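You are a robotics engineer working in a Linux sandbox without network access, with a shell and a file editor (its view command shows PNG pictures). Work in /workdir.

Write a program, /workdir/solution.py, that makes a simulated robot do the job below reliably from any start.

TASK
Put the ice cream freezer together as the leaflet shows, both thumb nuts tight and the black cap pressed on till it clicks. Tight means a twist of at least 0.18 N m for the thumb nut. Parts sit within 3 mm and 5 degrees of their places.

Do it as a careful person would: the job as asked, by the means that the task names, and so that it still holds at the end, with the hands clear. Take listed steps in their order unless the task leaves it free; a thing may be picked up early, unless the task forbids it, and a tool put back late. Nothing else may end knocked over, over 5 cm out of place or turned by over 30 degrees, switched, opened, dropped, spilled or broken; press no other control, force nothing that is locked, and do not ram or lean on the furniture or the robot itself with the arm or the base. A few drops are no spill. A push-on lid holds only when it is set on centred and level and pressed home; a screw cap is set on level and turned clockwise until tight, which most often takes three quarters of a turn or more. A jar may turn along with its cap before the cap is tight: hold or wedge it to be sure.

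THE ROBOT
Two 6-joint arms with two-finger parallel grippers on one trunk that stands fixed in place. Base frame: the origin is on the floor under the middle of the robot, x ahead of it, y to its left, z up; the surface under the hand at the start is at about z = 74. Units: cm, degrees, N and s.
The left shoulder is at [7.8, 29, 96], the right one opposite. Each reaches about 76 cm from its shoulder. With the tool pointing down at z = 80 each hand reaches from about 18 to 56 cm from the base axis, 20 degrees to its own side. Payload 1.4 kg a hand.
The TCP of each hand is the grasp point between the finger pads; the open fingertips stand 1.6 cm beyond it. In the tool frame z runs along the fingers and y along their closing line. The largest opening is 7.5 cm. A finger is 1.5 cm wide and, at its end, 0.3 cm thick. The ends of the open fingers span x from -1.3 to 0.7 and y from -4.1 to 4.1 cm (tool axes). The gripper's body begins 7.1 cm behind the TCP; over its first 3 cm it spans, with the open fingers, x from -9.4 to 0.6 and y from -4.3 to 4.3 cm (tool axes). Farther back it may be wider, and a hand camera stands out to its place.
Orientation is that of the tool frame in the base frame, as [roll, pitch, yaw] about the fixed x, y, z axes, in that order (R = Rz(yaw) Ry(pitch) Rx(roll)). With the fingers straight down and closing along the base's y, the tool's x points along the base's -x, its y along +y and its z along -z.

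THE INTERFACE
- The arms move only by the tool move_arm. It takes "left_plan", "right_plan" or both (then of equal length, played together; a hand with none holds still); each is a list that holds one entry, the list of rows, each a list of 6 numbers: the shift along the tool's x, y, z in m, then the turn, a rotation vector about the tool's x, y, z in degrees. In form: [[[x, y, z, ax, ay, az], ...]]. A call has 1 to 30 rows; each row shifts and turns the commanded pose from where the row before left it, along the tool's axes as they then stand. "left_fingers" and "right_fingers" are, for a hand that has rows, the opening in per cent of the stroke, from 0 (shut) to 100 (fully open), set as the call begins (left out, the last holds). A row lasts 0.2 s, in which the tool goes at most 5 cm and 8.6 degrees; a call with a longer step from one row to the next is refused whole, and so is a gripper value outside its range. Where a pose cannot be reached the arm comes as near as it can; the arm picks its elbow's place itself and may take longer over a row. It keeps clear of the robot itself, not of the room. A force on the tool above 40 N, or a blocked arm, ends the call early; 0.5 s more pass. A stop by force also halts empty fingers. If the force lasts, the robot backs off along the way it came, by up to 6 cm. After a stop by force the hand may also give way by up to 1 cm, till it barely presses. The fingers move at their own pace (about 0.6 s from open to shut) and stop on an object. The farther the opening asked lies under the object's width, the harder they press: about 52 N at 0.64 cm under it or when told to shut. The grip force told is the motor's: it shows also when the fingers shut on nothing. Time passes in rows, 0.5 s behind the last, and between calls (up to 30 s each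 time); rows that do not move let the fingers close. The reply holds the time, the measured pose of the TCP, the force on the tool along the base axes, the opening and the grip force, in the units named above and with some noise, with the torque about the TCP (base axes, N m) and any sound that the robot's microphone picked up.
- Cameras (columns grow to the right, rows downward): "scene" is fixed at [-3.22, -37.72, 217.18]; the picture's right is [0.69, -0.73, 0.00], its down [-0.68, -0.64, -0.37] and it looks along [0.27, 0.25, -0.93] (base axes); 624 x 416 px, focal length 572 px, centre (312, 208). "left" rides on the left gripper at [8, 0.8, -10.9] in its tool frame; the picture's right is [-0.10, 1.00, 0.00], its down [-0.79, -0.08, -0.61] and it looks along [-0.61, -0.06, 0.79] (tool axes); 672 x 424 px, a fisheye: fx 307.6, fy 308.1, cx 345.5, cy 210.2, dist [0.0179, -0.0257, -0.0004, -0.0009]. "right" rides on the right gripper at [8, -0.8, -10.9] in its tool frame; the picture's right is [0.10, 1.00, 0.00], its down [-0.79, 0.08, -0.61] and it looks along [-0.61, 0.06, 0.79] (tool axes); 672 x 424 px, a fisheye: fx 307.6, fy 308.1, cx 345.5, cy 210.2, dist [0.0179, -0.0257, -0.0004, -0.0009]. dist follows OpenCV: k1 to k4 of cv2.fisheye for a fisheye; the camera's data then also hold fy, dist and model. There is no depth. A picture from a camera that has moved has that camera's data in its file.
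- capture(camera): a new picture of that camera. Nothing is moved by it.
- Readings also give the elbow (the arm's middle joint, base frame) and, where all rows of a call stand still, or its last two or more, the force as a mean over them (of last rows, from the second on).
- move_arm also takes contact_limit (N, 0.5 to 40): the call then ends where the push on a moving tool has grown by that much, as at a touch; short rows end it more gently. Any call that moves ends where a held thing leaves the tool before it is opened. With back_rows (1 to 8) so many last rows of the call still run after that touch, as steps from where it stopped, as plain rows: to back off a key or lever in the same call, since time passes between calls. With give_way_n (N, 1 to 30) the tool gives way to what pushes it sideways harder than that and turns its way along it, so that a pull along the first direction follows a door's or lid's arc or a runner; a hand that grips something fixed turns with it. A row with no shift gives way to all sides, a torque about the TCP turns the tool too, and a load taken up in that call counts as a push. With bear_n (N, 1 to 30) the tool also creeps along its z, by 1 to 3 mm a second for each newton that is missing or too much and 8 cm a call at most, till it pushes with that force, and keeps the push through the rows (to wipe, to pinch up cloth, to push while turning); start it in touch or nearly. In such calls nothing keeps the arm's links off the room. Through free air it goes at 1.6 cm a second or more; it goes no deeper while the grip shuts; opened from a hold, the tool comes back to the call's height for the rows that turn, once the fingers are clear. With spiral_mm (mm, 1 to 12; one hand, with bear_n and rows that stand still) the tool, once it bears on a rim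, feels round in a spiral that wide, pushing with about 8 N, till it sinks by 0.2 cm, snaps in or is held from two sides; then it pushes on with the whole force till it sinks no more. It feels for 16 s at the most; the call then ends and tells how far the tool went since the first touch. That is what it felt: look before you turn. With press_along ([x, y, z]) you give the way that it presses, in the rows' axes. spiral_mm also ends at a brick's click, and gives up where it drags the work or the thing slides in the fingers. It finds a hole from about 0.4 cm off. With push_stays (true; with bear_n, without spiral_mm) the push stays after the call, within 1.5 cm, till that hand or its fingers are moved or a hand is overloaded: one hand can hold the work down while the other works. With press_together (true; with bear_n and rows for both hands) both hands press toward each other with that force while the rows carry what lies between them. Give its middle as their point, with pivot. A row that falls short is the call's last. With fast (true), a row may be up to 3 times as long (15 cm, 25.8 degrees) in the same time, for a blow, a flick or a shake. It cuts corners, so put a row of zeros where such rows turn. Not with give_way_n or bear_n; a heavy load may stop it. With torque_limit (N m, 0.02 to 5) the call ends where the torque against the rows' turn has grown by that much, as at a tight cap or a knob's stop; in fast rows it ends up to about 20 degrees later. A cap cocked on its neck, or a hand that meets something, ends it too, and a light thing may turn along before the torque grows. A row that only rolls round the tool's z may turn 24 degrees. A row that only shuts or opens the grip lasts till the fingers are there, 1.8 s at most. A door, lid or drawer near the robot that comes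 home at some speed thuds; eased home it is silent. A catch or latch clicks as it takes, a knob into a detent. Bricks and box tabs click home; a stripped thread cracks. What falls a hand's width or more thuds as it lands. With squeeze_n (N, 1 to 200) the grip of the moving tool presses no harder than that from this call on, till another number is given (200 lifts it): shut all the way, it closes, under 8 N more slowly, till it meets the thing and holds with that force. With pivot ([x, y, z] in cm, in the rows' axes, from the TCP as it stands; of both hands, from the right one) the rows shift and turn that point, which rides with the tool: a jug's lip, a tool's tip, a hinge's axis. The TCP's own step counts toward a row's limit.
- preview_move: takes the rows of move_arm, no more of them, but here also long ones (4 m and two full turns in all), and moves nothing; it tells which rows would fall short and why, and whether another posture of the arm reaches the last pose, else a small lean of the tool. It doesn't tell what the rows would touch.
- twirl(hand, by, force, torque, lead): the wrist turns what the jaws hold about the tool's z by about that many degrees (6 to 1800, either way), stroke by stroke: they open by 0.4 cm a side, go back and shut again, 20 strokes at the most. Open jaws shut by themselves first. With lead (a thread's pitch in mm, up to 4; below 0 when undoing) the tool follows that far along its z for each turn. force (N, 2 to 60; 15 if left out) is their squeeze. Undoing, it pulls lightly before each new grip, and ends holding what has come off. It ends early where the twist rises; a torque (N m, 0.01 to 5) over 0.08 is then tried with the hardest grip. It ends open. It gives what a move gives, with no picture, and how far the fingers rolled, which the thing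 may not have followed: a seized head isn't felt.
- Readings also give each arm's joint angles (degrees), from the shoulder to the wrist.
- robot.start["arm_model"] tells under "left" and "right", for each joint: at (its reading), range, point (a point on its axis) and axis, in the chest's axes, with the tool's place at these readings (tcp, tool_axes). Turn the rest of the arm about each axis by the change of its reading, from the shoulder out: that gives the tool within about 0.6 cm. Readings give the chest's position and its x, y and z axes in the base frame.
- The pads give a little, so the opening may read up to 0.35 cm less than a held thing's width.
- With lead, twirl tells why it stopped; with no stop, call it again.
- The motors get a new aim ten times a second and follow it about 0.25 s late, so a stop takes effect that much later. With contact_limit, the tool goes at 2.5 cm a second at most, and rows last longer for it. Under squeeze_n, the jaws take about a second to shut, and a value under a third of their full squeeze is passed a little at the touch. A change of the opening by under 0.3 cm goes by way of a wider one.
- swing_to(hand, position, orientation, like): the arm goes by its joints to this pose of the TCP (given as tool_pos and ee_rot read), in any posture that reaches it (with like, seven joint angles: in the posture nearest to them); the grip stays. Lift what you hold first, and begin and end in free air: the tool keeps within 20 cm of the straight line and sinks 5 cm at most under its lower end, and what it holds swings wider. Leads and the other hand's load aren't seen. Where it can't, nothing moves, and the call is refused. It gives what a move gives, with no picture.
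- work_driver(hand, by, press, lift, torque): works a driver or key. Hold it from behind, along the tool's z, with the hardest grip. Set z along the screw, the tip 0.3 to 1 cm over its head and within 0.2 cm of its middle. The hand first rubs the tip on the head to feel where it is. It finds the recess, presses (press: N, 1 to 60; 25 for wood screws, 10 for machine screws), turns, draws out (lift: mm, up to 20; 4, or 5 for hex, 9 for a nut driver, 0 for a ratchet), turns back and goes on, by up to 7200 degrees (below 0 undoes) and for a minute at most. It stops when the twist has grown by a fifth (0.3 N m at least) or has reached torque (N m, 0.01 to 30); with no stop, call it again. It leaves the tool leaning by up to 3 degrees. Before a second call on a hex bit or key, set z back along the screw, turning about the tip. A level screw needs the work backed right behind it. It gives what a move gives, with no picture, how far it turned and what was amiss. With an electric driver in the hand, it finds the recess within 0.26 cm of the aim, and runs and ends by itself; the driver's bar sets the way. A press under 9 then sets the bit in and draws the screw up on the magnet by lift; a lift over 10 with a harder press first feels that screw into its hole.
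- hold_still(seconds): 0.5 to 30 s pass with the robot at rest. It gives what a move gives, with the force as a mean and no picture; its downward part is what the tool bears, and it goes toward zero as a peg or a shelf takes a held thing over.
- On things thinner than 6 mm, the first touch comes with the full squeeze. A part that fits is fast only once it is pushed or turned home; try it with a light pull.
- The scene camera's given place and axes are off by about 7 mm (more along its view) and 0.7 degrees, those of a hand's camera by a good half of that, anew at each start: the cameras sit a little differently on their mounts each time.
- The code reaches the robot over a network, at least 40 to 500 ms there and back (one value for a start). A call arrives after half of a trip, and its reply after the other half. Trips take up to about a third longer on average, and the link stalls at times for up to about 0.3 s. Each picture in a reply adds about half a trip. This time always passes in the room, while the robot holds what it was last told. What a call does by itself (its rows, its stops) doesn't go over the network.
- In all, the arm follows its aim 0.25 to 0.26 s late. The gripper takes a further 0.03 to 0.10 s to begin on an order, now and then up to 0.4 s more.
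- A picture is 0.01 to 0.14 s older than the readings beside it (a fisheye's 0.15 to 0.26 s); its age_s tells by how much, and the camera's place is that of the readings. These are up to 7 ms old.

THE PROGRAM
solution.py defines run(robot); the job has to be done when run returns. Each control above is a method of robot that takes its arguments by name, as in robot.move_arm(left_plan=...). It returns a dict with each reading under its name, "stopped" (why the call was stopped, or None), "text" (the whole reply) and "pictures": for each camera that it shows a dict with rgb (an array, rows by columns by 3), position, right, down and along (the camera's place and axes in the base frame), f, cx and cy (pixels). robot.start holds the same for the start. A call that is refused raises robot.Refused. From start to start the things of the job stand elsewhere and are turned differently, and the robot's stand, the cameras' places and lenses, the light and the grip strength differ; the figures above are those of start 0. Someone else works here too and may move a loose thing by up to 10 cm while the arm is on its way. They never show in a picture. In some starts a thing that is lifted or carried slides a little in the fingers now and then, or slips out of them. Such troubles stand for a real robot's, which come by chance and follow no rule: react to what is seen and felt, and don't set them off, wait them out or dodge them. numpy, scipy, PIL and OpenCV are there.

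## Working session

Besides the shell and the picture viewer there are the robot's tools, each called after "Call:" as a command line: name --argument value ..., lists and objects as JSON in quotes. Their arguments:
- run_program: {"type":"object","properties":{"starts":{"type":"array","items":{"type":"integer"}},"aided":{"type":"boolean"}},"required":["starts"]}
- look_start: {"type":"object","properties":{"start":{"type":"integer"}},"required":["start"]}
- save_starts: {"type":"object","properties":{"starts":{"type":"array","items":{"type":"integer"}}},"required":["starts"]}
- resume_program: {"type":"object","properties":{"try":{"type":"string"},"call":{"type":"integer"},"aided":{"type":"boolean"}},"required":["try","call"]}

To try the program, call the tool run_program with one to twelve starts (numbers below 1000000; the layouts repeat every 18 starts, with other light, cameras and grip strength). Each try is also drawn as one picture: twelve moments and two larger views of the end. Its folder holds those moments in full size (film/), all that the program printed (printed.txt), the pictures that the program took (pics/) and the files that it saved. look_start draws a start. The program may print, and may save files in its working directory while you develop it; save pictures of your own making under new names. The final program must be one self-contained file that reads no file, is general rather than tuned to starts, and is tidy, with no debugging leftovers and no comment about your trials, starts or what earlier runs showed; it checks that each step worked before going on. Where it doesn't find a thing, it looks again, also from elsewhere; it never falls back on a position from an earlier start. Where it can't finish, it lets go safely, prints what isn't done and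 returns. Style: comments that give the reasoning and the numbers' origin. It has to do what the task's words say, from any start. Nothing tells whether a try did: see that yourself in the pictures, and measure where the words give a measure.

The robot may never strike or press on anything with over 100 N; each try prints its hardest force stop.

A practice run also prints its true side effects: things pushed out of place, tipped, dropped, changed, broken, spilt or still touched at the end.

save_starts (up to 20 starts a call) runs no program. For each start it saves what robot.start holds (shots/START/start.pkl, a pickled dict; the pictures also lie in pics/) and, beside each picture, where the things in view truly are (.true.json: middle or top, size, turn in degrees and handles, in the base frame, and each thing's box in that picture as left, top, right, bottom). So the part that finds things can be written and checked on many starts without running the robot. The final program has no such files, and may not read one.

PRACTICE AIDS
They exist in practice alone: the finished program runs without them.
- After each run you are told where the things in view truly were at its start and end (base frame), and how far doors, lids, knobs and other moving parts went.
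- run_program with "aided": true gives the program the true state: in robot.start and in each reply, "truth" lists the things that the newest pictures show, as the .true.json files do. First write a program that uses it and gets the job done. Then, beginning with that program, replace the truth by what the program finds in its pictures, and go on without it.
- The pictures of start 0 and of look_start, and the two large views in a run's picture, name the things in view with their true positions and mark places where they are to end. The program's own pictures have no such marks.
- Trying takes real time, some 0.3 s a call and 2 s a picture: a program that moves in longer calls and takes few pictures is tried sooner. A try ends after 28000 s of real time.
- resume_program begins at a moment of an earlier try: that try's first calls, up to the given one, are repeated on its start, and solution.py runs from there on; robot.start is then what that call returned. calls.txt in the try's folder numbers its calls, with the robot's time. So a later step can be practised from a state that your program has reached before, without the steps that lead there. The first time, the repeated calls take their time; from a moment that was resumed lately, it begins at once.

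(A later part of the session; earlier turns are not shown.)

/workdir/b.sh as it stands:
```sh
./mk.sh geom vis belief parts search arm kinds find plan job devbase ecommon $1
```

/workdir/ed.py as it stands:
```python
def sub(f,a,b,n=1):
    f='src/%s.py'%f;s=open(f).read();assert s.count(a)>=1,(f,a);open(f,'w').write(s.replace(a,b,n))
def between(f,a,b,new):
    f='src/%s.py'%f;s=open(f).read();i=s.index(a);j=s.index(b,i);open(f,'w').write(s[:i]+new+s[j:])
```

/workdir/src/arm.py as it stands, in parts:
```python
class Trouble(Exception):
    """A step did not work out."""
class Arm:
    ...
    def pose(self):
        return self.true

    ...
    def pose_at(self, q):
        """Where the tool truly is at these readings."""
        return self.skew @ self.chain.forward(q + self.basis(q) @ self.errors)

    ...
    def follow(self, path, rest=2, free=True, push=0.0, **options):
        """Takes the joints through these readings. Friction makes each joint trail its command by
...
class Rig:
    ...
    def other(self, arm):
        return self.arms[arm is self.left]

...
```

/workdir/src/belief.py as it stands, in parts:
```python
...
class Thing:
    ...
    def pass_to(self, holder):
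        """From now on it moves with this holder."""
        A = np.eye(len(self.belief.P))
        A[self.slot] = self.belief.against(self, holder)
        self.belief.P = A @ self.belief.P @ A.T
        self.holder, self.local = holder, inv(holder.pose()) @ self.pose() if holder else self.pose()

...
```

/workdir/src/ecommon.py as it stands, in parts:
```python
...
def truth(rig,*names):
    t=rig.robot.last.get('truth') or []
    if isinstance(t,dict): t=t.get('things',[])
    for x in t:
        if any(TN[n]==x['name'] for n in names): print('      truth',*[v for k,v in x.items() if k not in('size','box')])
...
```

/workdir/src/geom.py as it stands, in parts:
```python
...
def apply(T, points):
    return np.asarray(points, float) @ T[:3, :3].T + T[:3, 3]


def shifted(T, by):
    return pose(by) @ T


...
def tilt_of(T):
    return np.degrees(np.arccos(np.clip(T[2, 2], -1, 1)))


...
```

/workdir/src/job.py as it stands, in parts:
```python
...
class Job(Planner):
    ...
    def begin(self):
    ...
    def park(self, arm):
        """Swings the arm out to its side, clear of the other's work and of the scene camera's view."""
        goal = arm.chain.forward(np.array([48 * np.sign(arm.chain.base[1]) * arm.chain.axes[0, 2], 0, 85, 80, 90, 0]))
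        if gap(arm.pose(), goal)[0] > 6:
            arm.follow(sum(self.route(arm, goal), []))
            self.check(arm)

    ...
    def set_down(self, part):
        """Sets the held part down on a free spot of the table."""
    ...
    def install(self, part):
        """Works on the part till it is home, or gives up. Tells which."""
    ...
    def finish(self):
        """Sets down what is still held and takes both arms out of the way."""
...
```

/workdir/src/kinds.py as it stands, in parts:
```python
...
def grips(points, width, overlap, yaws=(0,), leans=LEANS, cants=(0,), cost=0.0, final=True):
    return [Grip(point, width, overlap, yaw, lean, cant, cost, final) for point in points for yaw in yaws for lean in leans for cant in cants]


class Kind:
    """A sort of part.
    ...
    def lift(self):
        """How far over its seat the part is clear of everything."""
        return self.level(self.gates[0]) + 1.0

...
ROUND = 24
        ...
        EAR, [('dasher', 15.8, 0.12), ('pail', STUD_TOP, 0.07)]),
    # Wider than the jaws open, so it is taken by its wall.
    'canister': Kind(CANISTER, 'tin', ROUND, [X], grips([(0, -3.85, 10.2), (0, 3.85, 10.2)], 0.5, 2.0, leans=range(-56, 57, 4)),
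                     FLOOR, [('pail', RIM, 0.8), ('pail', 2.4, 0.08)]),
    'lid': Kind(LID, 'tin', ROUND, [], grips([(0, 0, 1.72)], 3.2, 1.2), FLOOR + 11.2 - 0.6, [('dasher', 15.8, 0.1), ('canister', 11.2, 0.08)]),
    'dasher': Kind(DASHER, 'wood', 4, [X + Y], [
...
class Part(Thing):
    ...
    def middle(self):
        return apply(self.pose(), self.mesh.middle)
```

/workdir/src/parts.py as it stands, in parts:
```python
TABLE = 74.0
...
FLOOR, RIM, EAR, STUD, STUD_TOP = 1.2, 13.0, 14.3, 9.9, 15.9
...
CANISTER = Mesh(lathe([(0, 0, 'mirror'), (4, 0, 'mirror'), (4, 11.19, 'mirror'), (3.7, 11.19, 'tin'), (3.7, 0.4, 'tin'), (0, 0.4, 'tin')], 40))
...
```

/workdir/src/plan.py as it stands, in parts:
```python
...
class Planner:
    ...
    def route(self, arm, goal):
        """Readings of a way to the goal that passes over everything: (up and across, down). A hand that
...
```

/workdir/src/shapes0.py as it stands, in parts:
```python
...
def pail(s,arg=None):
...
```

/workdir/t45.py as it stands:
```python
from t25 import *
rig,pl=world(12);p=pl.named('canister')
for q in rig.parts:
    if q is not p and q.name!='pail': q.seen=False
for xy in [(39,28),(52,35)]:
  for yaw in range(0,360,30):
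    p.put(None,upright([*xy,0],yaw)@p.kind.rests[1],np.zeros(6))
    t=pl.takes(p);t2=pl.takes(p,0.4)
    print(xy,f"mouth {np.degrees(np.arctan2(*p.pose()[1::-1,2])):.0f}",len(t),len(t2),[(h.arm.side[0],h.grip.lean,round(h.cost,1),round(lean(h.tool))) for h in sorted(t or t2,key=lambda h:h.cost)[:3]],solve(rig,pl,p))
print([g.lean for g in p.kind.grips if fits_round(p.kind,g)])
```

```bash
cd /workdir && python3 - <<'E'
from ed import *
sub('kinds',"""    # Wider than the jaws open, so it is taken by its wall.
    'canister': Kind(CANISTER, 'tin', ROUND, [X], grips([(0, -3.85, 10.2), (0, 3.85, 10.2)], 0.5, 2.0, leans=range(-56, 57, 4)),
                     FLOOR, [('pail', RIM, 0.8), ('pail', 2.4, 0.08)]),
""","""    # Wider than the jaws open, so it is taken by its wall. Fallen, it can be turned by a pinch on its back.
    'canister': Kind(CANISTER, 'tin', ROUND, [X], [
        *grips([(0, -3.85, 10.2), (0, 3.85, 10.2)], 0.5, 2.0, leans=range(-56, 57, 4)),
        *(g for side in (-1, 1) for g in grips([(-1.4 * side, 0, 5.2)], 7.4, 0.4, leans=side * np.arange(58, 123, 8), cost=2, final=False))],
        FLOOR, [('pail', RIM, 0.8), ('pail', 2.4, 0.08)]),
""")
E
python3 t45.py
```

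```text
(39, 28) mouth 0 13 14 [('l', np.int64(90), np.float64(0.0), 0), ('l', np.int64(98), np.float64(0.0), 8), ('l', np.int64(106), np.float64(0.1), 16)]  l16/8>(33,-10,t90,l8) r4/50
(39, 28) mouth 30 9 9 [('l', np.int64(90), np.float64(0.1), 0), ('l', np.int64(98), np.float64(0.2), 8), ('l', np.int64(106), np.float64(0.3), 16)]  l16/24>(53,30,t4,l62) l0/16
(39, 28) mouth 60 19 19 [('l', np.int64(90), np.float64(0.4), 0), ('l', np.int64(98), np.float64(0.5), 8), ('l', np.int64(106), np.float64(0.8), 22)]  l6/53
(39, 28) mouth 90 30 30 [('l', np.int64(-90), np.float64(0.9), 15), ('l', np.int64(90), np.float64(0.9), 0), ('l', np.int64(98), np.float64(1.1), 8)]  l4/48
(39, 28) mouth 120 30 36 [('l', np.int64(-82), np.float64(0.4), 8), ('l', np.int64(-74), np.float64(0.6), 22), ('l', np.int64(-90), np.float64(0.8), 15)]  l5/50
(39, 28) mouth 150 16 18 [('l', np.int64(-82), np.float64(0.1), 8), ('l', np.int64(-74), np.float64(0.3), 16), ('l', np.int64(-90), np.float64(0.3), 15)]  l10/80
(39, 28) mouth 180 15 16 [('l', np.int64(-90), np.float64(0.0), 0), ('l', np.int64(-82), np.float64(0.0), 8), ('l', np.int64(-74), np.float64(0.1), 16)]  r11/56
(39, 28) mouth -150 16 22 [('l', np.int64(-90), np.float64(0.1), 0), ('l', np.int64(-82), np.float64(0.2), 8), ('l', np.int64(-74), np.float64(0.3), 16)]  l8/53
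(39, 28) mouth -120 29 35 [('l', np.int64(-90), np.float64(0.4), 0), ('l', np.int64(-82), np.float64(0.5), 8), ('l', np.int64(-74), np.float64(0.7), 22)]  l5/50
(39, 28) mouth -90 20 20 [('l', np.int64(90), np.float64(0.9), 15), ('l', np.int64(-90), np.float64(0.9), 0), ('l', np.int64(98), np.float64(0.9), 8)]  l17/8>(33,-10,t90,l8) r4/50
(39, 28) mouth -60 20 21 [('l', np.int64(90), np.float64(0.3), 0), ('l', np.int64(98), np.float64(0.4), 8), ('l', np.int64(106), np.float64(0.6), 22)]  l16/8>(33,-10,t90,l8) r4/50
(39, 28) mouth -30 14 17 [('l', np.int64(98), np.float64(0.1), 8), ('l', np.int64(106), np.float64(0.3), 16), ('l', np.int64(90), np.float64(0.4), 15)]  l16/8>(33,-10,t90,l8) r4/50
(52, 35) mouth 0 5 5 [('l', np.int64(98), np.float64(0.0), 8), ('l', np.int64(90), np.float64(0.1), 0), ('l', np.int64(106), np.float64(0.2), 16)]  l16/8>(33,-10,t90,l8) r4/50
(52, 35) mouth 30 6 6 [('l', np.int64(90), np.float64(0.1), 0), ('l', np.int64(98), np.float64(0.1), 8), ('l', np.int64(106), np.float64(0.2), 16)]  l16/8>(33,-10,t90,l8) r4/50
(52, 35) mouth 60 13 13 [('l', np.int64(90), np.float64(0.3), 0), ('l', np.int64(98), np.float64(0.4), 8), ('l', np.int64(106), np.float64(0.6), 16)]  l16/8>(33,-10,t90,l8) r4/50
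(52, 35) mouth 90 23 24 [('l', np.int64(90), np.float64(0.8), 0), ('l', np.int64(98), np.float64(0.9), 8), ('l', np.int64(-90), np.float64(1.0), 0)]  l6/53
(52, 35) mouth 120 29 31 [('l', np.int64(-90), np.float64(0.5), 0), ('l', np.int64(-82), np.float64(0.6), 8), ('l', np.int64(-74), np.float64(0.8), 16)]  l5/50
(52, 35) mouth 150 9 14 [('l', np.int64(-90), np.float64(0.2), 0), ('l', np.int64(-82), np.float64(0.2), 8), ('l', np.int64(-74), np.float64(0.4), 16)]  l11/67
(52, 35) mouth 180 5 5 [('l', np.int64(-82), np.float64(0.0), 8), ('l', np.int64(-74), np.float64(0.2), 16), ('l', np.int64(-66), np.float64(0.3), 24)]  l16/32>(28,30,t0,l58) l0/16
(52, 35) mouth -150 8 11 [('l', np.int64(-82), np.float64(0.1), 8), ('l', np.int64(-74), np.float64(0.2), 16), ('l', np.int64(-90), np.float64(0.3), 15)]  l16/32>(28,30,t0,l58) l0/16
(52, 35) mouth -120 19 21 [('l', np.int64(-90), np.float64(0.3), 0), ('l', np.int64(-82), np.float64(0.4), 8), ('l', np.int64(-74), np.float64(0.6), 16)]  l6/50
(52, 35) mouth -90 18 18 [('l', np.int64(-90), np.float64(0.8), 0), ('l', np.int64(-82), np.float64(0.9), 8), ('l', np.int64(90), np.float64(1.0), 0)]  l17/32>(53,30,t0,l58) l0/16
(52, 35) mouth -60 15 16 [('l', np.int64(90), np.float64(0.5), 0), ('l', np.int64(98), np.float64(0.6), 8), ('l', np.int64(106), np.float64(0.8), 16)]  l17/28>(53,30,t4,l62) l0/16
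(52, 35) mouth -30 7 8 [('l', np.int64(90), np.float64(0.1), 0), ('l', np.int64(98), np.float64(0.2), 8), ('l', np.int64(106), np.float64(0.4), 16)]  l16/8>(33,-10,t90,l8) r4/50
[-4, 0, 4, 8, 12, 16, 20, 24, 28, 32, 36, 40, 44, 52, 56, -4, 0, 4, 8, 12, 16, 20, 24, 28, 32, 36, 40, 44, np.int64(-58), np.int64(-66), np.int64(-74), np.int64(-82), np.int64(-90), np.int64(-98), np.int64(-106), np.int64(-114), np.int64(-122), np.int64(58), np.int64(66), np.int64(74), np.int64(82), np.int64(90), np.int64(98), np.int64(106), np.int64(114), np.int64(122)]
```

```bash
cd /workdir && grep -n "pinch on its back" -A4 src/kinds.py && cat > src/e13.py <<'E'
class Done(Exception): pass
class Dropper(Job):
    def fit(self,part,hold):
        arm=hold.arm
        if self.drops:
            self.drops-=1
            self.park(self.rig.other(arm))
            path=self.route(arm,shifted(hold.tool,Z*part.kind.lift()))[0]
            ok=[i for i,q in enumerate(path[:-2]) if i>1 and np.linalg.norm((apply(arm.pose_at(q)@part.local,part.mesh.middle)-self.pail.middle())[:2])>11+part.mesh.radius]
            k=ok[int(self.rng.uniform(0.3,1)*len(ok))] if ok else 1
            arm.follow(path[:k],rest=0)
            h=apply(part.pose(),part.mesh.points)[:,2].min()-TABLE
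            arm.follow(path[k:k+2],fingers=min(7.5,part.grip.width+1.2),rest=5)
            part.pass_to(None);part.seen=False
            self.rig.robot.capture(camera='scene')
            print(f'DROPPED {part.name} from {h:.0f} at',part.middle(),'tilt',round(tilt_of(part.pose())));truth(self.rig,part.name)
            self.tried=None
            raise Trouble('dropped')
        print('RECOVERED',part.name,self.rig.robot.n)
        self.set_down(part);truth(self.rig,part.name)
        raise Done
def main(robot,start):
    job=Dropper(robot);job.begin();job.rng=np.random.default_rng(start)
    for i,n in PLAN:
        part=job.steps[i];job.drops=n
        try: job.install(part);print('GAVE UP',part.name);job.finish()
        except Done: pass
    job.finish()
PLAN=[(0,3),(1,1),(2,2),(3,1),(4,1),(6,1),(7,1)]
E
./b.sh e13; cat brief.sh dbg.sh
```

```text
74:    # Wider than the jaws open, so it is taken by its wall. Fallen, it can be turned by a pinch on its back.
75-    'canister': Kind(CANISTER, 'tin', ROUND, [X], [
76-        *grips([(0, -3.85, 10.2), (0, 3.85, 10.2)], 0.5, 2.0, leans=range(-56, 57, 4)),
77-        *(g for side in (-1, 1) for g in grips([(-1.4 * side, 0, 5.2)], 7.4, 0.4, leans=side * np.arange(58, 123, 8), cost=2, final=False))],
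78-        FLOOR, [('pail', RIM, 0.8), ('pail', 2.4, 0.08)]),
#!/bin/bash
for d in /workdir/runs/$(printf %03d $1)_start${2:-*}; do echo "##### $d"; grep -v '     try\|  see \|truth \|stroke \|turned to\|in hand\|lifted\|   gate\|at grip\|=== state\|tighten\|   start \|torque grew\|   sunk \|press 8\|heard.: .snap' $d/dbg.txt | cut -c1-170 | awk '/^PICK|^FIT|^SCREW|released/{printf "%s | ", ($1=="released"? "rel" $3 $4 $5 $6 : $1 " " $2 " " $3 " " $4 " " $5 " " $6 " " $7); if($1=="released")print ""; next}{print}' ; done
#!/bin/bash
# dbg.sh RUN START [from-pattern]
f=$(ls -d /workdir/runs/$(printf %03d $1)_start$2)/dbg.txt
grep -v '     try\|  see \|truth thumb' $f | cut -c1-200 | sed -n "/${3:-.}/,\$p"
```

Call:
run_program --starts '[3,6]' --aided true

```text
start 3: the program ran to its end; ended at 1966 s after 742 calls; force stops 0; side effects: churn can on the floor; churn lid was dropped, not set down; churn bridge was dropped, not set down; churn can was dropped, not set down; churn dasher was dropped, not set down; churn crank was dropped, not set down; picture: runs/031_start3/film.png
truly, at the start (base frame, cm): freezer pail middle [43.9, 1.1, 81.9], turned -94.0 degrees; cream canister middle [56.1, 28.6, 79.6], turned -137.0 degrees; dasher middle [23.8, 7.9, 81.9], turned -62.0 degrees; canister lid middle [38.4, 35.2, 75.2], turned -92.0 degrees; bridge middle [35.6, -30.2, 75.7], turned -111.0 degrees; crank middle [24.2, -8.9, 76.5], turned -97.0 degrees; thumb nut middle [54.6, -28.7, 74.7], turned -109.0 degrees; thumb nut middle [30.9, -7.7, 74.7], turned 133.0 degrees; crank cap middle [23.5, -24.9, 74.9], turned -177.0 degrees; bridge rest middle [35.6, -30.2, 74.6], turned -111.0 degrees
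truly, at the end (base frame, cm): freezer pail middle [43.9, 1.1, 81.9], turned -94.0 degrees; dasher middle [18.8, -5.4, 76.7], turned -19.0 degrees; canister lid middle [52.7, 29.8, 75.2], turned -114.0 degrees; bridge middle [26.2, -53.9, 74.5], turned 142.0 degrees; crank middle [37.9, 19.3, 76.5], turned -23.0 degrees; thumb nut middle [54.6, -28.7, 74.7], turned -109.0 degrees; thumb nut middle [30.9, -7.7, 74.7], turned 133.0 degrees; crank cap middle [52.7, 14.4, 74.9], turned -115.0 degrees; bridge rest middle [35.6, -30.2, 74.6], turned -111.0 degrees

start 6: the program ran to its end; ended at 2284 s after 635 calls; force stops 0; side effects: churn bridge on the floor; churn crank was dropped, not set down; churn nut0 was dropped, not set down; churn lid was dropped, not set down; churn bridge was dropped, not set down; churn can was dropped, not set down; picture: runs/031_start6/film.png
truly, at the start (base frame, cm): freezer pail middle [40.7, 18.0, 81.9], turned -86.0 degrees; cream canister middle [45.6, 38.3, 79.6], turned -39.0 degrees; dasher middle [57.1, 16.8, 81.9], turned 116.0 degrees; canister lid middle [29.3, 43.4, 75.2], turned 89.0 degrees; bridge middle [54.7, -17.1, 75.7], turned -91.0 degrees; crank middle [33.3, 0.8, 76.5], turned -3.0 degrees; thumb nut middle [36.8, -7.8, 74.7], turned 104.0 degrees; thumb nut middle [24.8, -25.8, 74.7], turned -34.0 degrees; crank cap middle [27.3, 13.6, 74.9], turned 55.0 degrees; bridge rest middle [54.7, -17.1, 74.6], turned -91.0 degrees
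truly, at the end (base frame, cm): freezer pail middle [40.7, 18.0, 81.9], turned -86.0 degrees; cream canister middle [49.1, 34.1, 79.6], turned -69.0 degrees; dasher middle [26.7, -14.5, 81.9], turned 67.0 degrees; canister lid middle [32.9, 35.1, 75.2], turned 66.0 degrees; bridge middle [23.0, -51.8, 0.5], turned -27.0 degrees; crank middle [32.4, 0.1, 76.5], turned -46.0 degrees; thumb nut middle [37.2, -10.2, 74.7], turned -25.0 degrees; thumb nut middle [24.8, -25.8, 74.7], turned -34.0 degrees; crank cap middle [27.6, 10.1, 74.9], turned 108.0 degrees
```

```bash
cd /workdir && for s in 3 6; do echo "#### $s"; grep -v '     try\|  see \|in hand\|at grip\|lifted\|=== state' runs/031_start$s/dbg.txt | awk '/survey/{n=$2; m=$0; s=1; next}{if(s){print m; s=0}; print}' | cut -c1-170; done
```

```text
#### 3
  survey 2 missing []
PICK canister left cost 0.5 lean 20 [55.6  33.05 84.92]
      truth cream canister [55.0, 28.7, 81.1] -141.0 2 [75.3, 86.9]
FIT canister cost 0.7 lean 20
   # 24 move_arm None {'heard': 'thud'}
DROPPED canister from 15 at [52.19 26.42 99.35] tilt 7
      truth cream canister [55.5, 45.5, 78.0] 171.0 90 [72.4, 83.7]
dropped
  survey 1 missing []
PICK canister left cost 5.3 lean 49 [50.92 41.6  78.65]
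the canister left the fingers
  survey 1 missing []
PICK canister left cost 5.6 lean 51 [58.49 43.03 80.14]
the canister left the fingers
  survey 2 missing []
PICK canister left cost 5.8 lean 49 [53.03 47.03 78.51]
the canister is not where it was
  survey 2 missing []
PICK canister left cost 6.3 lean 48 [60.47 46.18 79.35]
the canister left the fingers
  survey 1 missing []
PICK canister left cost 6.2 lean 58 [59.97 49.21 81.11]
the canister left the fingers
  survey 2 missing []
PICK canister left cost 6.1 lean 49 [53.97 51.57 78.84]
the canister is not where it was
  survey 1 missing []
PICK canister left cost 6.7 lean 51 [60.85 52.13 80.37]
the canister left the fingers
  survey 2 missing []
PICK canister left cost 7.1 lean 69 [59.12 55.01 81.6 ]
the canister left the fingers
  survey 2 missing []
PICK canister left cost 7.2 lean 61 [60.11 58.23 80.98]
the canister left the fingers
  survey 1 missing []
PICK canister left cost 8.2 lean 71 [58.76 60.86 81.68]
   # 200 move_arm None {'heard': 'thud'}
   # 201 move_arm None {'heard': 'thud'}
the canister left the fingers
  survey 10 missing ['canister']
GAVE UP canister
PICK dasher right cost 0.7 lean 24 [23.97  7.76 86.96]
      truth dasher [23.4, 7.5, 84.0] -62.0 1 [76.1, 92.0]
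FIT dasher cost 0.3 lean 24
   # 349 move_arm None {'heard': 'thud'}
DROPPED dasher from 10 at [23.75  7.58 96.84] tilt 0
      truth dasher [18.8, -5.4, 76.7] -19.0 90 [71.8, 81.6]
dropped
  survey 5 missing []
no hand can take the dasher
no hand can take the dasher
no hand can take the dasher
no hand can take the dasher
no hand can take the dasher
no hand can take the dasher
no hand can take the dasher
no hand can take the dasher
no hand can take the dasher
no hand can take the dasher
no hand can take the dasher
no hand can take the dasher
no hand can take the dasher
GAVE UP dasher
PICK lid left cost 0.5 lean 16 [38.5  35.74 76.86]
the lid is not where it was
  survey 1 missing []
PICK lid left cost 0.6 lean 16 [33.06 43.27 76.87]
      truth canister lid [33.1, 42.6, 77.6] -80.0 1 [76.4, 78.9]
FIT lid cost 0.3 lean 16
   # 399 move_arm None {'heard': 'thud'}
DROPPED lid from 20 at [46.88 20.03 95.71] tilt 0
      truth canister lid [43.3, 26.3, 75.2] -110.0 0 [74.0, 76.3]
dropped
  survey 2 missing []
PICK lid left cost 0.5 lean 16 [43.43 26.77 76.84]
      truth canister lid [43.4, 26.4, 77.7] -112.0 0 [76.5, 78.8]
FIT lid cost 0.4 lean 16
   # 423 move_arm None {'heard': 'thud'}
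DROPPED lid from 19 at [45.81 18.99 94.48] tilt 0
      truth canister lid [44.1, 22.8, 75.2] -117.0 0 [74.0, 76.3]
dropped
  survey 0 missing []
PICK lid left cost 0.6 lean 16 [44.15 23.22 76.84]
      truth canister lid [44.0, 22.8, 77.5] -116.0 0 [76.3, 78.7]
FIT lid cost 0.4 lean 16
RECOVERED lid 439
SET DOWN lid [ 53.  30.  74.  -0.   0. -60.] cost 0.7 lean 16
      truth canister lid [52.7, 29.8, 75.2] -114.0 0 [74.0, 76.3]
PICK bridge right cost 2.0 lean 24 [ 35.99 -30.08  76.65]
      truth bridge [35.4, -30.0, 78.0] -111.0 0 [77.5, 78.6]
FIT bridge cost 0.8 lean 24
   # 459 move_arm None {'heard': 'thud'}
DROPPED bridge from 14 at [ 35.21 -31.03  93.46] tilt 3
      truth bridge [35.2, -31.2, 75.7] -109.0 0 [75.2, 76.1]
dropped
  survey 1 missing []
PICK bridge right cost 2.3 lean 21 [ 34.52 -33.54  76.57]
      truth bridge [34.6, -31.2, 78.0] -109.0 1 [77.5, 78.5]
FIT bridge cost 1.2 lean 15
RECOVERED bridge 478
there is no room to set the bridge down
FIT bridge cost 1.2 lean 15
RECOVERED bridge 478
there is no room to set the bridge down
FIT bridge cost 1.2 lean 15
RECOVERED bridge 478
there is no room to set the bridge down
FIT bridge cost 1.2 lean 15
RECOVERED bridge 478
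there is no room to set the bridge down
FIT bridge cost 1.2 lean 15
RECOVERED bridge 478
there is no room to set the bridge down
FIT bridge cost 1.2 lean 15
RECOVERED bridge 478
there is no room to set the bridge down
FIT bridge cost 1.2 lean 15
RECOVERED bridge 478
there is no room to set the bridge down
FIT bridge cost 1.2 lean 15
RECOVERED bridge 478
there is no room to set the bridge down
FIT bridge cost 1.2 lean 15
RECOVERED bridge 478
there is no room to set the bridge down
FIT bridge cost 1.2 lean 15
RECOVERED bridge 478
there is no room to set the bridge down
FIT bridge cost 1.2 lean 15
RECOVERED bridge 478
there is no room to set the bridge down
FIT bridge cost 1.2 lean 15
RECOVERED bridge 478
there is no room to set the bridge down
FIT bridge cost 1.2 lean 15
RECOVERED bridge 478
there is no room to set the bridge down
GAVE UP bridge
there is no room to set the bridge down
PICK nut right cost 1.1 lean 8 [ 55.11 -28.28  76.05]
   # 481 move_arm None {'heard': 'thud'}
the nut is not where it was
  survey 1 missing []
PICK nut right cost 1.3 lean 8 [ 55.1  -28.21  76.11]
the nut is not where it was
  survey 1 missing []
PICK nut right cost 1.4 lean 4 [ 55.14 -28.21  76.08]
the nut is not where it was
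  survey 1 missing []
PICK nut right cost 1.9 lean 4 [ 55.14 -28.27  76.08]
the nut is not where it was
  survey 1 missing []
PICK nut right cost 2.1 lean 8 [ 55.06 -28.23  76.12]
the nut is not where it was
  survey 1 missing []
PICK nut right cost 2.2 lean 4 [ 55.13 -28.21  76.08]
the nut is not where it was
  survey 1 missing []
PICK nut right cost 2.7 lean 0 [ 55.09 -28.14  76.04]
the nut is not where it was
  survey 1 missing []
PICK nut right cost 2.5 lean 4 [ 55.12 -28.26  76.08]
the nut is not where it was
  survey 1 missing []
PICK nut right cost 3.4 lean 32 [ 54.68 -28.38  76.14]
the nut is not where it was
  survey 1 missing []
PICK nut right cost 3.7 lean 32 [ 54.68 -28.12  76.15]
the nut is not where it was
  survey 1 missing []
PICK nut right cost 4.1 lean 28 [ 54.86 -28.55  76.16]
the nut is not where it was
  survey 1 missing []
PICK nut right cost 4.3 lean 20 [ 55.2  -28.52  76.16]
the nut is not where it was
  survey 1 missing []
PICK nut right cost 4.3 lean 24 [ 55.01 -27.9   76.17]
the nut is not where it was
  survey 1 missing []
PICK nut right cost 4.9 lean 20 [ 54.98 -28.65  76.15]
the nut is not where it was
GAVE UP nut
there is no room to set the bridge down
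  survey 0 missing []
PICK crank left cost 11.5 lean 0 [ 24.03 -11.34  78.38]
      truth crank [24.1, -9.0, 78.3] -98.0 1 [75.8, 80.8]
SET DOWN crank [ 35.33  26.1   74.     0.     0.   -22.5 ] cost 0.5 lean 1
PICK crank left cost 0.4 lean 16 [35.64 26.2  75.97]
      truth crank [38.0, 24.5, 79.0] -22.0 1 [76.5, 81.5]
FIT crank cost 0.2 lean 16
   # 682 move_arm None {'heard': 'thud'}
DROPPED crank from 19 at [40.92 21.92 96.09] tilt 1
      truth crank [35.6, 24.6, 76.5] -20.0 0 [74.0, 79.0]
dropped
  survey 0 missing []
PICK crank left cost 0.4 lean 16 [32.97 26.12 75.94]
      truth crank [35.6, 24.5, 79.1] -19.0 0 [76.6, 81.6]
FIT crank cost 0.2 lean 16
RECOVERED crank 697
SET DOWN crank [ 35.18  21.17  74.43   0.86   3.93 -22.5 ] cost 0.9 lean 12
      truth crank [37.9, 19.3, 76.5] -23.0 0 [74.0, 79.0]
PICK cap left cost 1.0 lean 28 [ 23.96 -24.01  76.07]
      truth crank cap [23.3, -24.6, 76.8] -177.0 0 [75.9, 77.7]
FIT cap cost 0.5 lean 28
   # 718 move_arm None {'heard': 'thud'}
DROPPED cap from 19 at [ 31.48 -16.1   92.71] tilt 3
      truth crank cap [25.7, -20.5, 74.9] -173.0 0 [74.0, 75.8]
dropped
  survey 0 missing []
PICK cap left cost 0.5 lean 20 [ 26.17 -19.9   76.02]
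      truth crank cap [25.5, -20.4, 77.0] -173.0 1 [76.1, 77.9]
FIT cap cost 0.2 lean 21
RECOVERED cap 734
SET DOWN cap [52.94 15.02 74.07  2.99  2.94 59.96] cost 1.0 lean 17
      truth crank cap [52.7, 14.4, 74.9] -115.0 0 [74.0, 75.8]
there is no room to set the bridge down
#### 6
  survey 0 missing []
PICK canister left cost 0.1 lean 8 [46.13 34.46 84.87]
      truth cream canister [45.3, 38.3, 81.4] -38.0 1 [75.7, 87.1]
FIT canister cost 0.0 lean 8
   # 15 move_arm None {'heard': 'thud'}
DROPPED canister from 15 at [43.79 35.56 99.  ] tilt 8
      truth cream canister [56.3, 40.6, 78.0] -79.0 90 [72.4, 83.6]
dropped
  survey 2 missing []
PICK canister left cost 16.9 lean 31 [55.9  40.55 80.57]
   # 34 move_arm stopped in row 5 (left hand): the held thing left the tool; the commanded pose is now the measured one {'stopped in row 5 (left hand)': 'the held thing l
the canister left the fingers
  survey 2 missing []
PICK canister left cost 18.3 lean 42 [55.58 40.89 80.28]
      truth cream canister [56.3, 39.6, 78.7] -77.0 90 [73.1, 84.3]
SET DOWN canister [  48.   35.   74.    0.    0. -105.] cost 4.7 lean 59
PICK canister left cost 0.1 lean 8 [47.57 31.08 84.87]
the canister is not where it was
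  survey 7 missing []
PICK canister left cost 0.1 lean 8 [45.54 37.92 84.82]
the canister left the fingers
  survey 7 missing []
PICK canister left cost 0.3 lean 8 [48.71 38.05 84.83]
the canister left the fingers
  survey 10 missing []
PICK canister left cost 0.3 lean 8 [50.33 30.34 84.85]
the canister left the fingers
  survey 5 missing []
PICK canister left cost 7.7 lean 73 [69.53 25.8  81.22]
the canister is not where it was
  survey 3 missing []
PICK canister left cost 0.5 lean 4 [44.24 35.37 84.82]
the canister is not where it was
  survey 4 missing []
PICK canister left cost 13.6 lean 62 [70.81 25.66 80.39]
the canister is not where it was
  survey 4 missing []
PICK canister left cost 0.6 lean 8 [44.48 32.3  84.86]
the canister left the fingers
  survey 6 missing []
PICK canister left cost 0.7 lean 4 [51.97 36.82 84.8 ]
the canister is not where it was
  survey 5 missing []
PICK canister left cost 0.7 lean 4 [52.61 33.2  84.82]
the canister left the fingers
  survey 3 missing []
PICK canister left cost 8.9 lean 90 [68.52 25.61 81.92]
the canister is not where it was
GAVE UP canister
  survey 3 missing []
PICK dasher left cost 0.6 lean 20 [56.98 17.36 87.  ]
      truth dasher [56.9, 16.7, 84.0] 116.0 1 [76.0, 91.9]
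FIT dasher cost 0.3 lean 20
DROPPED dasher from 5 at [56.49 17.22 94.96] tilt 5
      truth dasher [56.5, 16.9, 81.9] 116.0 0 [74.0, 89.8]
dropped
  survey 1 missing []
PICK dasher left cost 0.6 lean 20 [56.43 17.36 86.93]
      truth dasher [56.0, 16.9, 84.1] 116.0 1 [76.1, 92.1]
FIT dasher cost 0.3 lean 20
RECOVERED dasher 399
SET DOWN dasher [ 28.  -15.   74.    0.    0.  -22.5] cost 0.5 lean 20
      truth dasher [26.7, -14.5, 81.9] 67.0 0 [74.0, 89.8]
PICK lid left cost 0.0 lean 0 [29.26 43.34 76.82]
      truth canister lid [29.7, 43.4, 77.5] 89.0 1 [76.3, 78.8]
FIT lid cost 0.0 lean 0
   # 419 move_arm None {'heard': 'thud'}
DROPPED lid from 19 at [32.7  40.93 93.86] tilt 1
      truth canister lid [29.8, 43.5, 75.2] 89.0 0 [74.0, 76.3]
dropped
  survey 2 missing []
PICK lid left cost 0.0 lean 0 [29.82 43.38 76.73]
      truth canister lid [30.1, 43.6, 77.6] 89.0 1 [76.4, 78.9]
FIT lid cost 0.0 lean 0
   # 443 move_arm None {'heard': 'thud'}
DROPPED lid from 19 at [33.28 40.41 93.96] tilt 1
      truth canister lid [29.8, 42.2, 75.2] 82.0 0 [74.0, 76.3]
dropped
  survey 1 missing []
PICK lid left cost 0.0 lean 0 [29.79 42.11 76.73]
      truth canister lid [29.9, 42.3, 77.6] 82.0 0 [76.3, 78.8]
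FIT lid cost 0.0 lean 0
RECOVERED lid 460
SET DOWN lid [ 33.  35.  74.  -0.   0. -45.] cost 0.0 lean 0
      truth canister lid [32.9, 35.1, 75.2] 66.0 0 [74.0, 76.3]
PICK bridge right cost 5.1 lean 40 [ 55.69 -20.13  76.59]
      truth bridge [54.5, -17.2, 77.4] -91.0 1 [76.8, 77.9]
FIT bridge cost 2.3 lean 40
   # 483 move_arm None {'heard': 'thud'}
DROPPED bridge from 18 at [ 54.4  -11.2   93.13] tilt 3
      truth bridge [54.5, -18.2, 75.7] -98.0 0 [75.2, 76.1]
dropped
  survey 1 missing []
PICK bridge right cost 7.4 lean 43 [ 54.45 -23.07  77.05]
      truth bridge [54.0, -18.5, 77.2] -98.0 2 [76.5, 77.9]
FIT bridge cost 4.6 lean 43
RECOVERED bridge 500
there is no room to set the bridge down
FIT bridge cost 4.6 lean 43
RECOVERED bridge 500
there is no room to set the bridge down
FIT bridge cost 4.6 lean 43
RECOVERED bridge 500
there is no room to set the bridge down
FIT bridge cost 4.6 lean 43
RECOVERED bridge 500
there is no room to set the bridge down
FIT bridge cost 4.6 lean 43
RECOVERED bridge 500
there is no room to set the bridge down
FIT bridge cost 4.6 lean 43
RECOVERED bridge 500
there is no room to set the bridge down
FIT bridge cost 4.6 lean 43
RECOVERED bridge 500
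there is no room to set the bridge down
FIT bridge cost 4.6 lean 43
RECOVERED bridge 500
there is no room to set the bridge down
FIT bridge cost 4.6 lean 43
RECOVERED bridge 500
there is no room to set the bridge down
FIT bridge cost 4.6 lean 43
RECOVERED bridge 500
there is no room to set the bridge down
FIT bridge cost 4.6 lean 43
RECOVERED bridge 500
there is no room to set the bridge down
FIT bridge cost 4.6 lean 43
RECOVERED bridge 500
there is no room to set the bridge down
FIT bridge cost 4.6 lean 43
RECOVERED bridge 500
there is no room to set the bridge down
GAVE UP bridge
there is no room to set the bridge down
PICK nut left cost 1.1 lean 9 [37.69 -7.83 76.09]
      truth thumb nut [36.7, -7.8, 77.0] 103.0 0 [76.3, 77.8]
      truth thumb nut [24.8, -25.8, 74.7] -34.0 0 [74.0, 75.5]
FIT nut cost 1.0 lean 9
   # 516 move_arm None {'heard': 'thud'}
DROPPED nut from 19 at [41.68  6.72 93.5 ] tilt 1
      truth thumb nut [39.8, 3.7, 74.7] 75.0 0 [74.0, 75.5]
      truth thumb nut [24.8, -25.8, 74.7] -34.0 0 [74.0, 75.5]
dropped
  survey 2 missing []
PICK nut right cost 6.2 lean 16 [40.81  3.47 76.14]
   # 528 move_arm None {'heard': 'thud, thud, thud'}
the nut is not where it was
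  survey 1 missing []
PICK nut right cost 6.1 lean 44 [40.08  3.17 76.05]
no clear way for the right hand
PICK nut left cost 8.5 lean 44 [40.08  3.17 76.05]
      truth thumb nut [39.8, 3.9, 76.7] 76.0 0 [75.9, 77.4]
      truth thumb nut [24.8, -25.8, 74.7] -34.0 0 [74.0, 75.5]
FIT nut cost 2.5 lean 44
RECOVERED nut 551
SET DOWN nut [  38.  -10.   74.    0.    0. -150.] cost 2.5 lean 44
   route short by -0.18238895898703533
      truth thumb nut [37.2, -10.2, 74.7] -25.0 0 [74.0, 75.5]
      truth thumb nut [24.8, -25.8, 74.7] -34.0 0 [74.0, 75.5]
PICK crank left cost 0.2 lean 0 [31.51  0.8  75.85]
      truth crank [33.7, 0.8, 78.8] -8.0 0 [76.3, 81.3]
FIT crank cost 0.0 lean 0
   # 571 move_arm None {'heard': 'thud'}
DROPPED crank from 16 at [35.95  2.84 94.93] tilt 0
      truth crank [33.8, 0.7, 76.5] -8.0 0 [74.0, 79.0]
dropped
  survey 1 missing []
PICK crank left cost 0.2 lean 0 [31.75  0.91 75.82]
      truth crank [33.8, 0.7, 78.8] -7.0 0 [76.3, 81.3]
FIT crank cost 0.0 lean 0
RECOVERED crank 588
SET DOWN crank [ 30.84   2.16  74.43   1.6    3.78 -44.98] cost 1.0 lean 4
      truth crank [32.4, 0.1, 76.5] -46.0 0 [74.0, 79.0]
PICK cap left cost 2.0 lean 12 [27.76 13.14 76.04]
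      truth crank cap [27.4, 13.5, 77.4] 55.0 1 [76.5, 78.3]
FIT cap cost 1.2 lean 12
   # 608 move_arm None {'heard': 'thud'}
DROPPED cap from 19 at [28.86 12.38 93.24] tilt 2
      truth crank cap [27.3, 12.0, 74.9] 56.0 0 [74.0, 75.8]
dropped
  survey 1 missing []
PICK cap left cost 0.4 lean 0 [27.82 11.65 75.91]
   route short by -0.06228756194320595
   route short by -0.06317747025084897
      truth crank cap [27.5, 11.8, 77.6] 56.0 1 [76.7, 78.5]
FIT cap cost 0.0 lean 0
RECOVERED cap 626
SET DOWN cap [28. 10. 74. -0.  0. 75.] cost 0.4 lean 0
      truth crank cap [27.6, 10.1, 74.9] 108.0 0 [74.0, 75.8]
there is no room to set the bridge down
```

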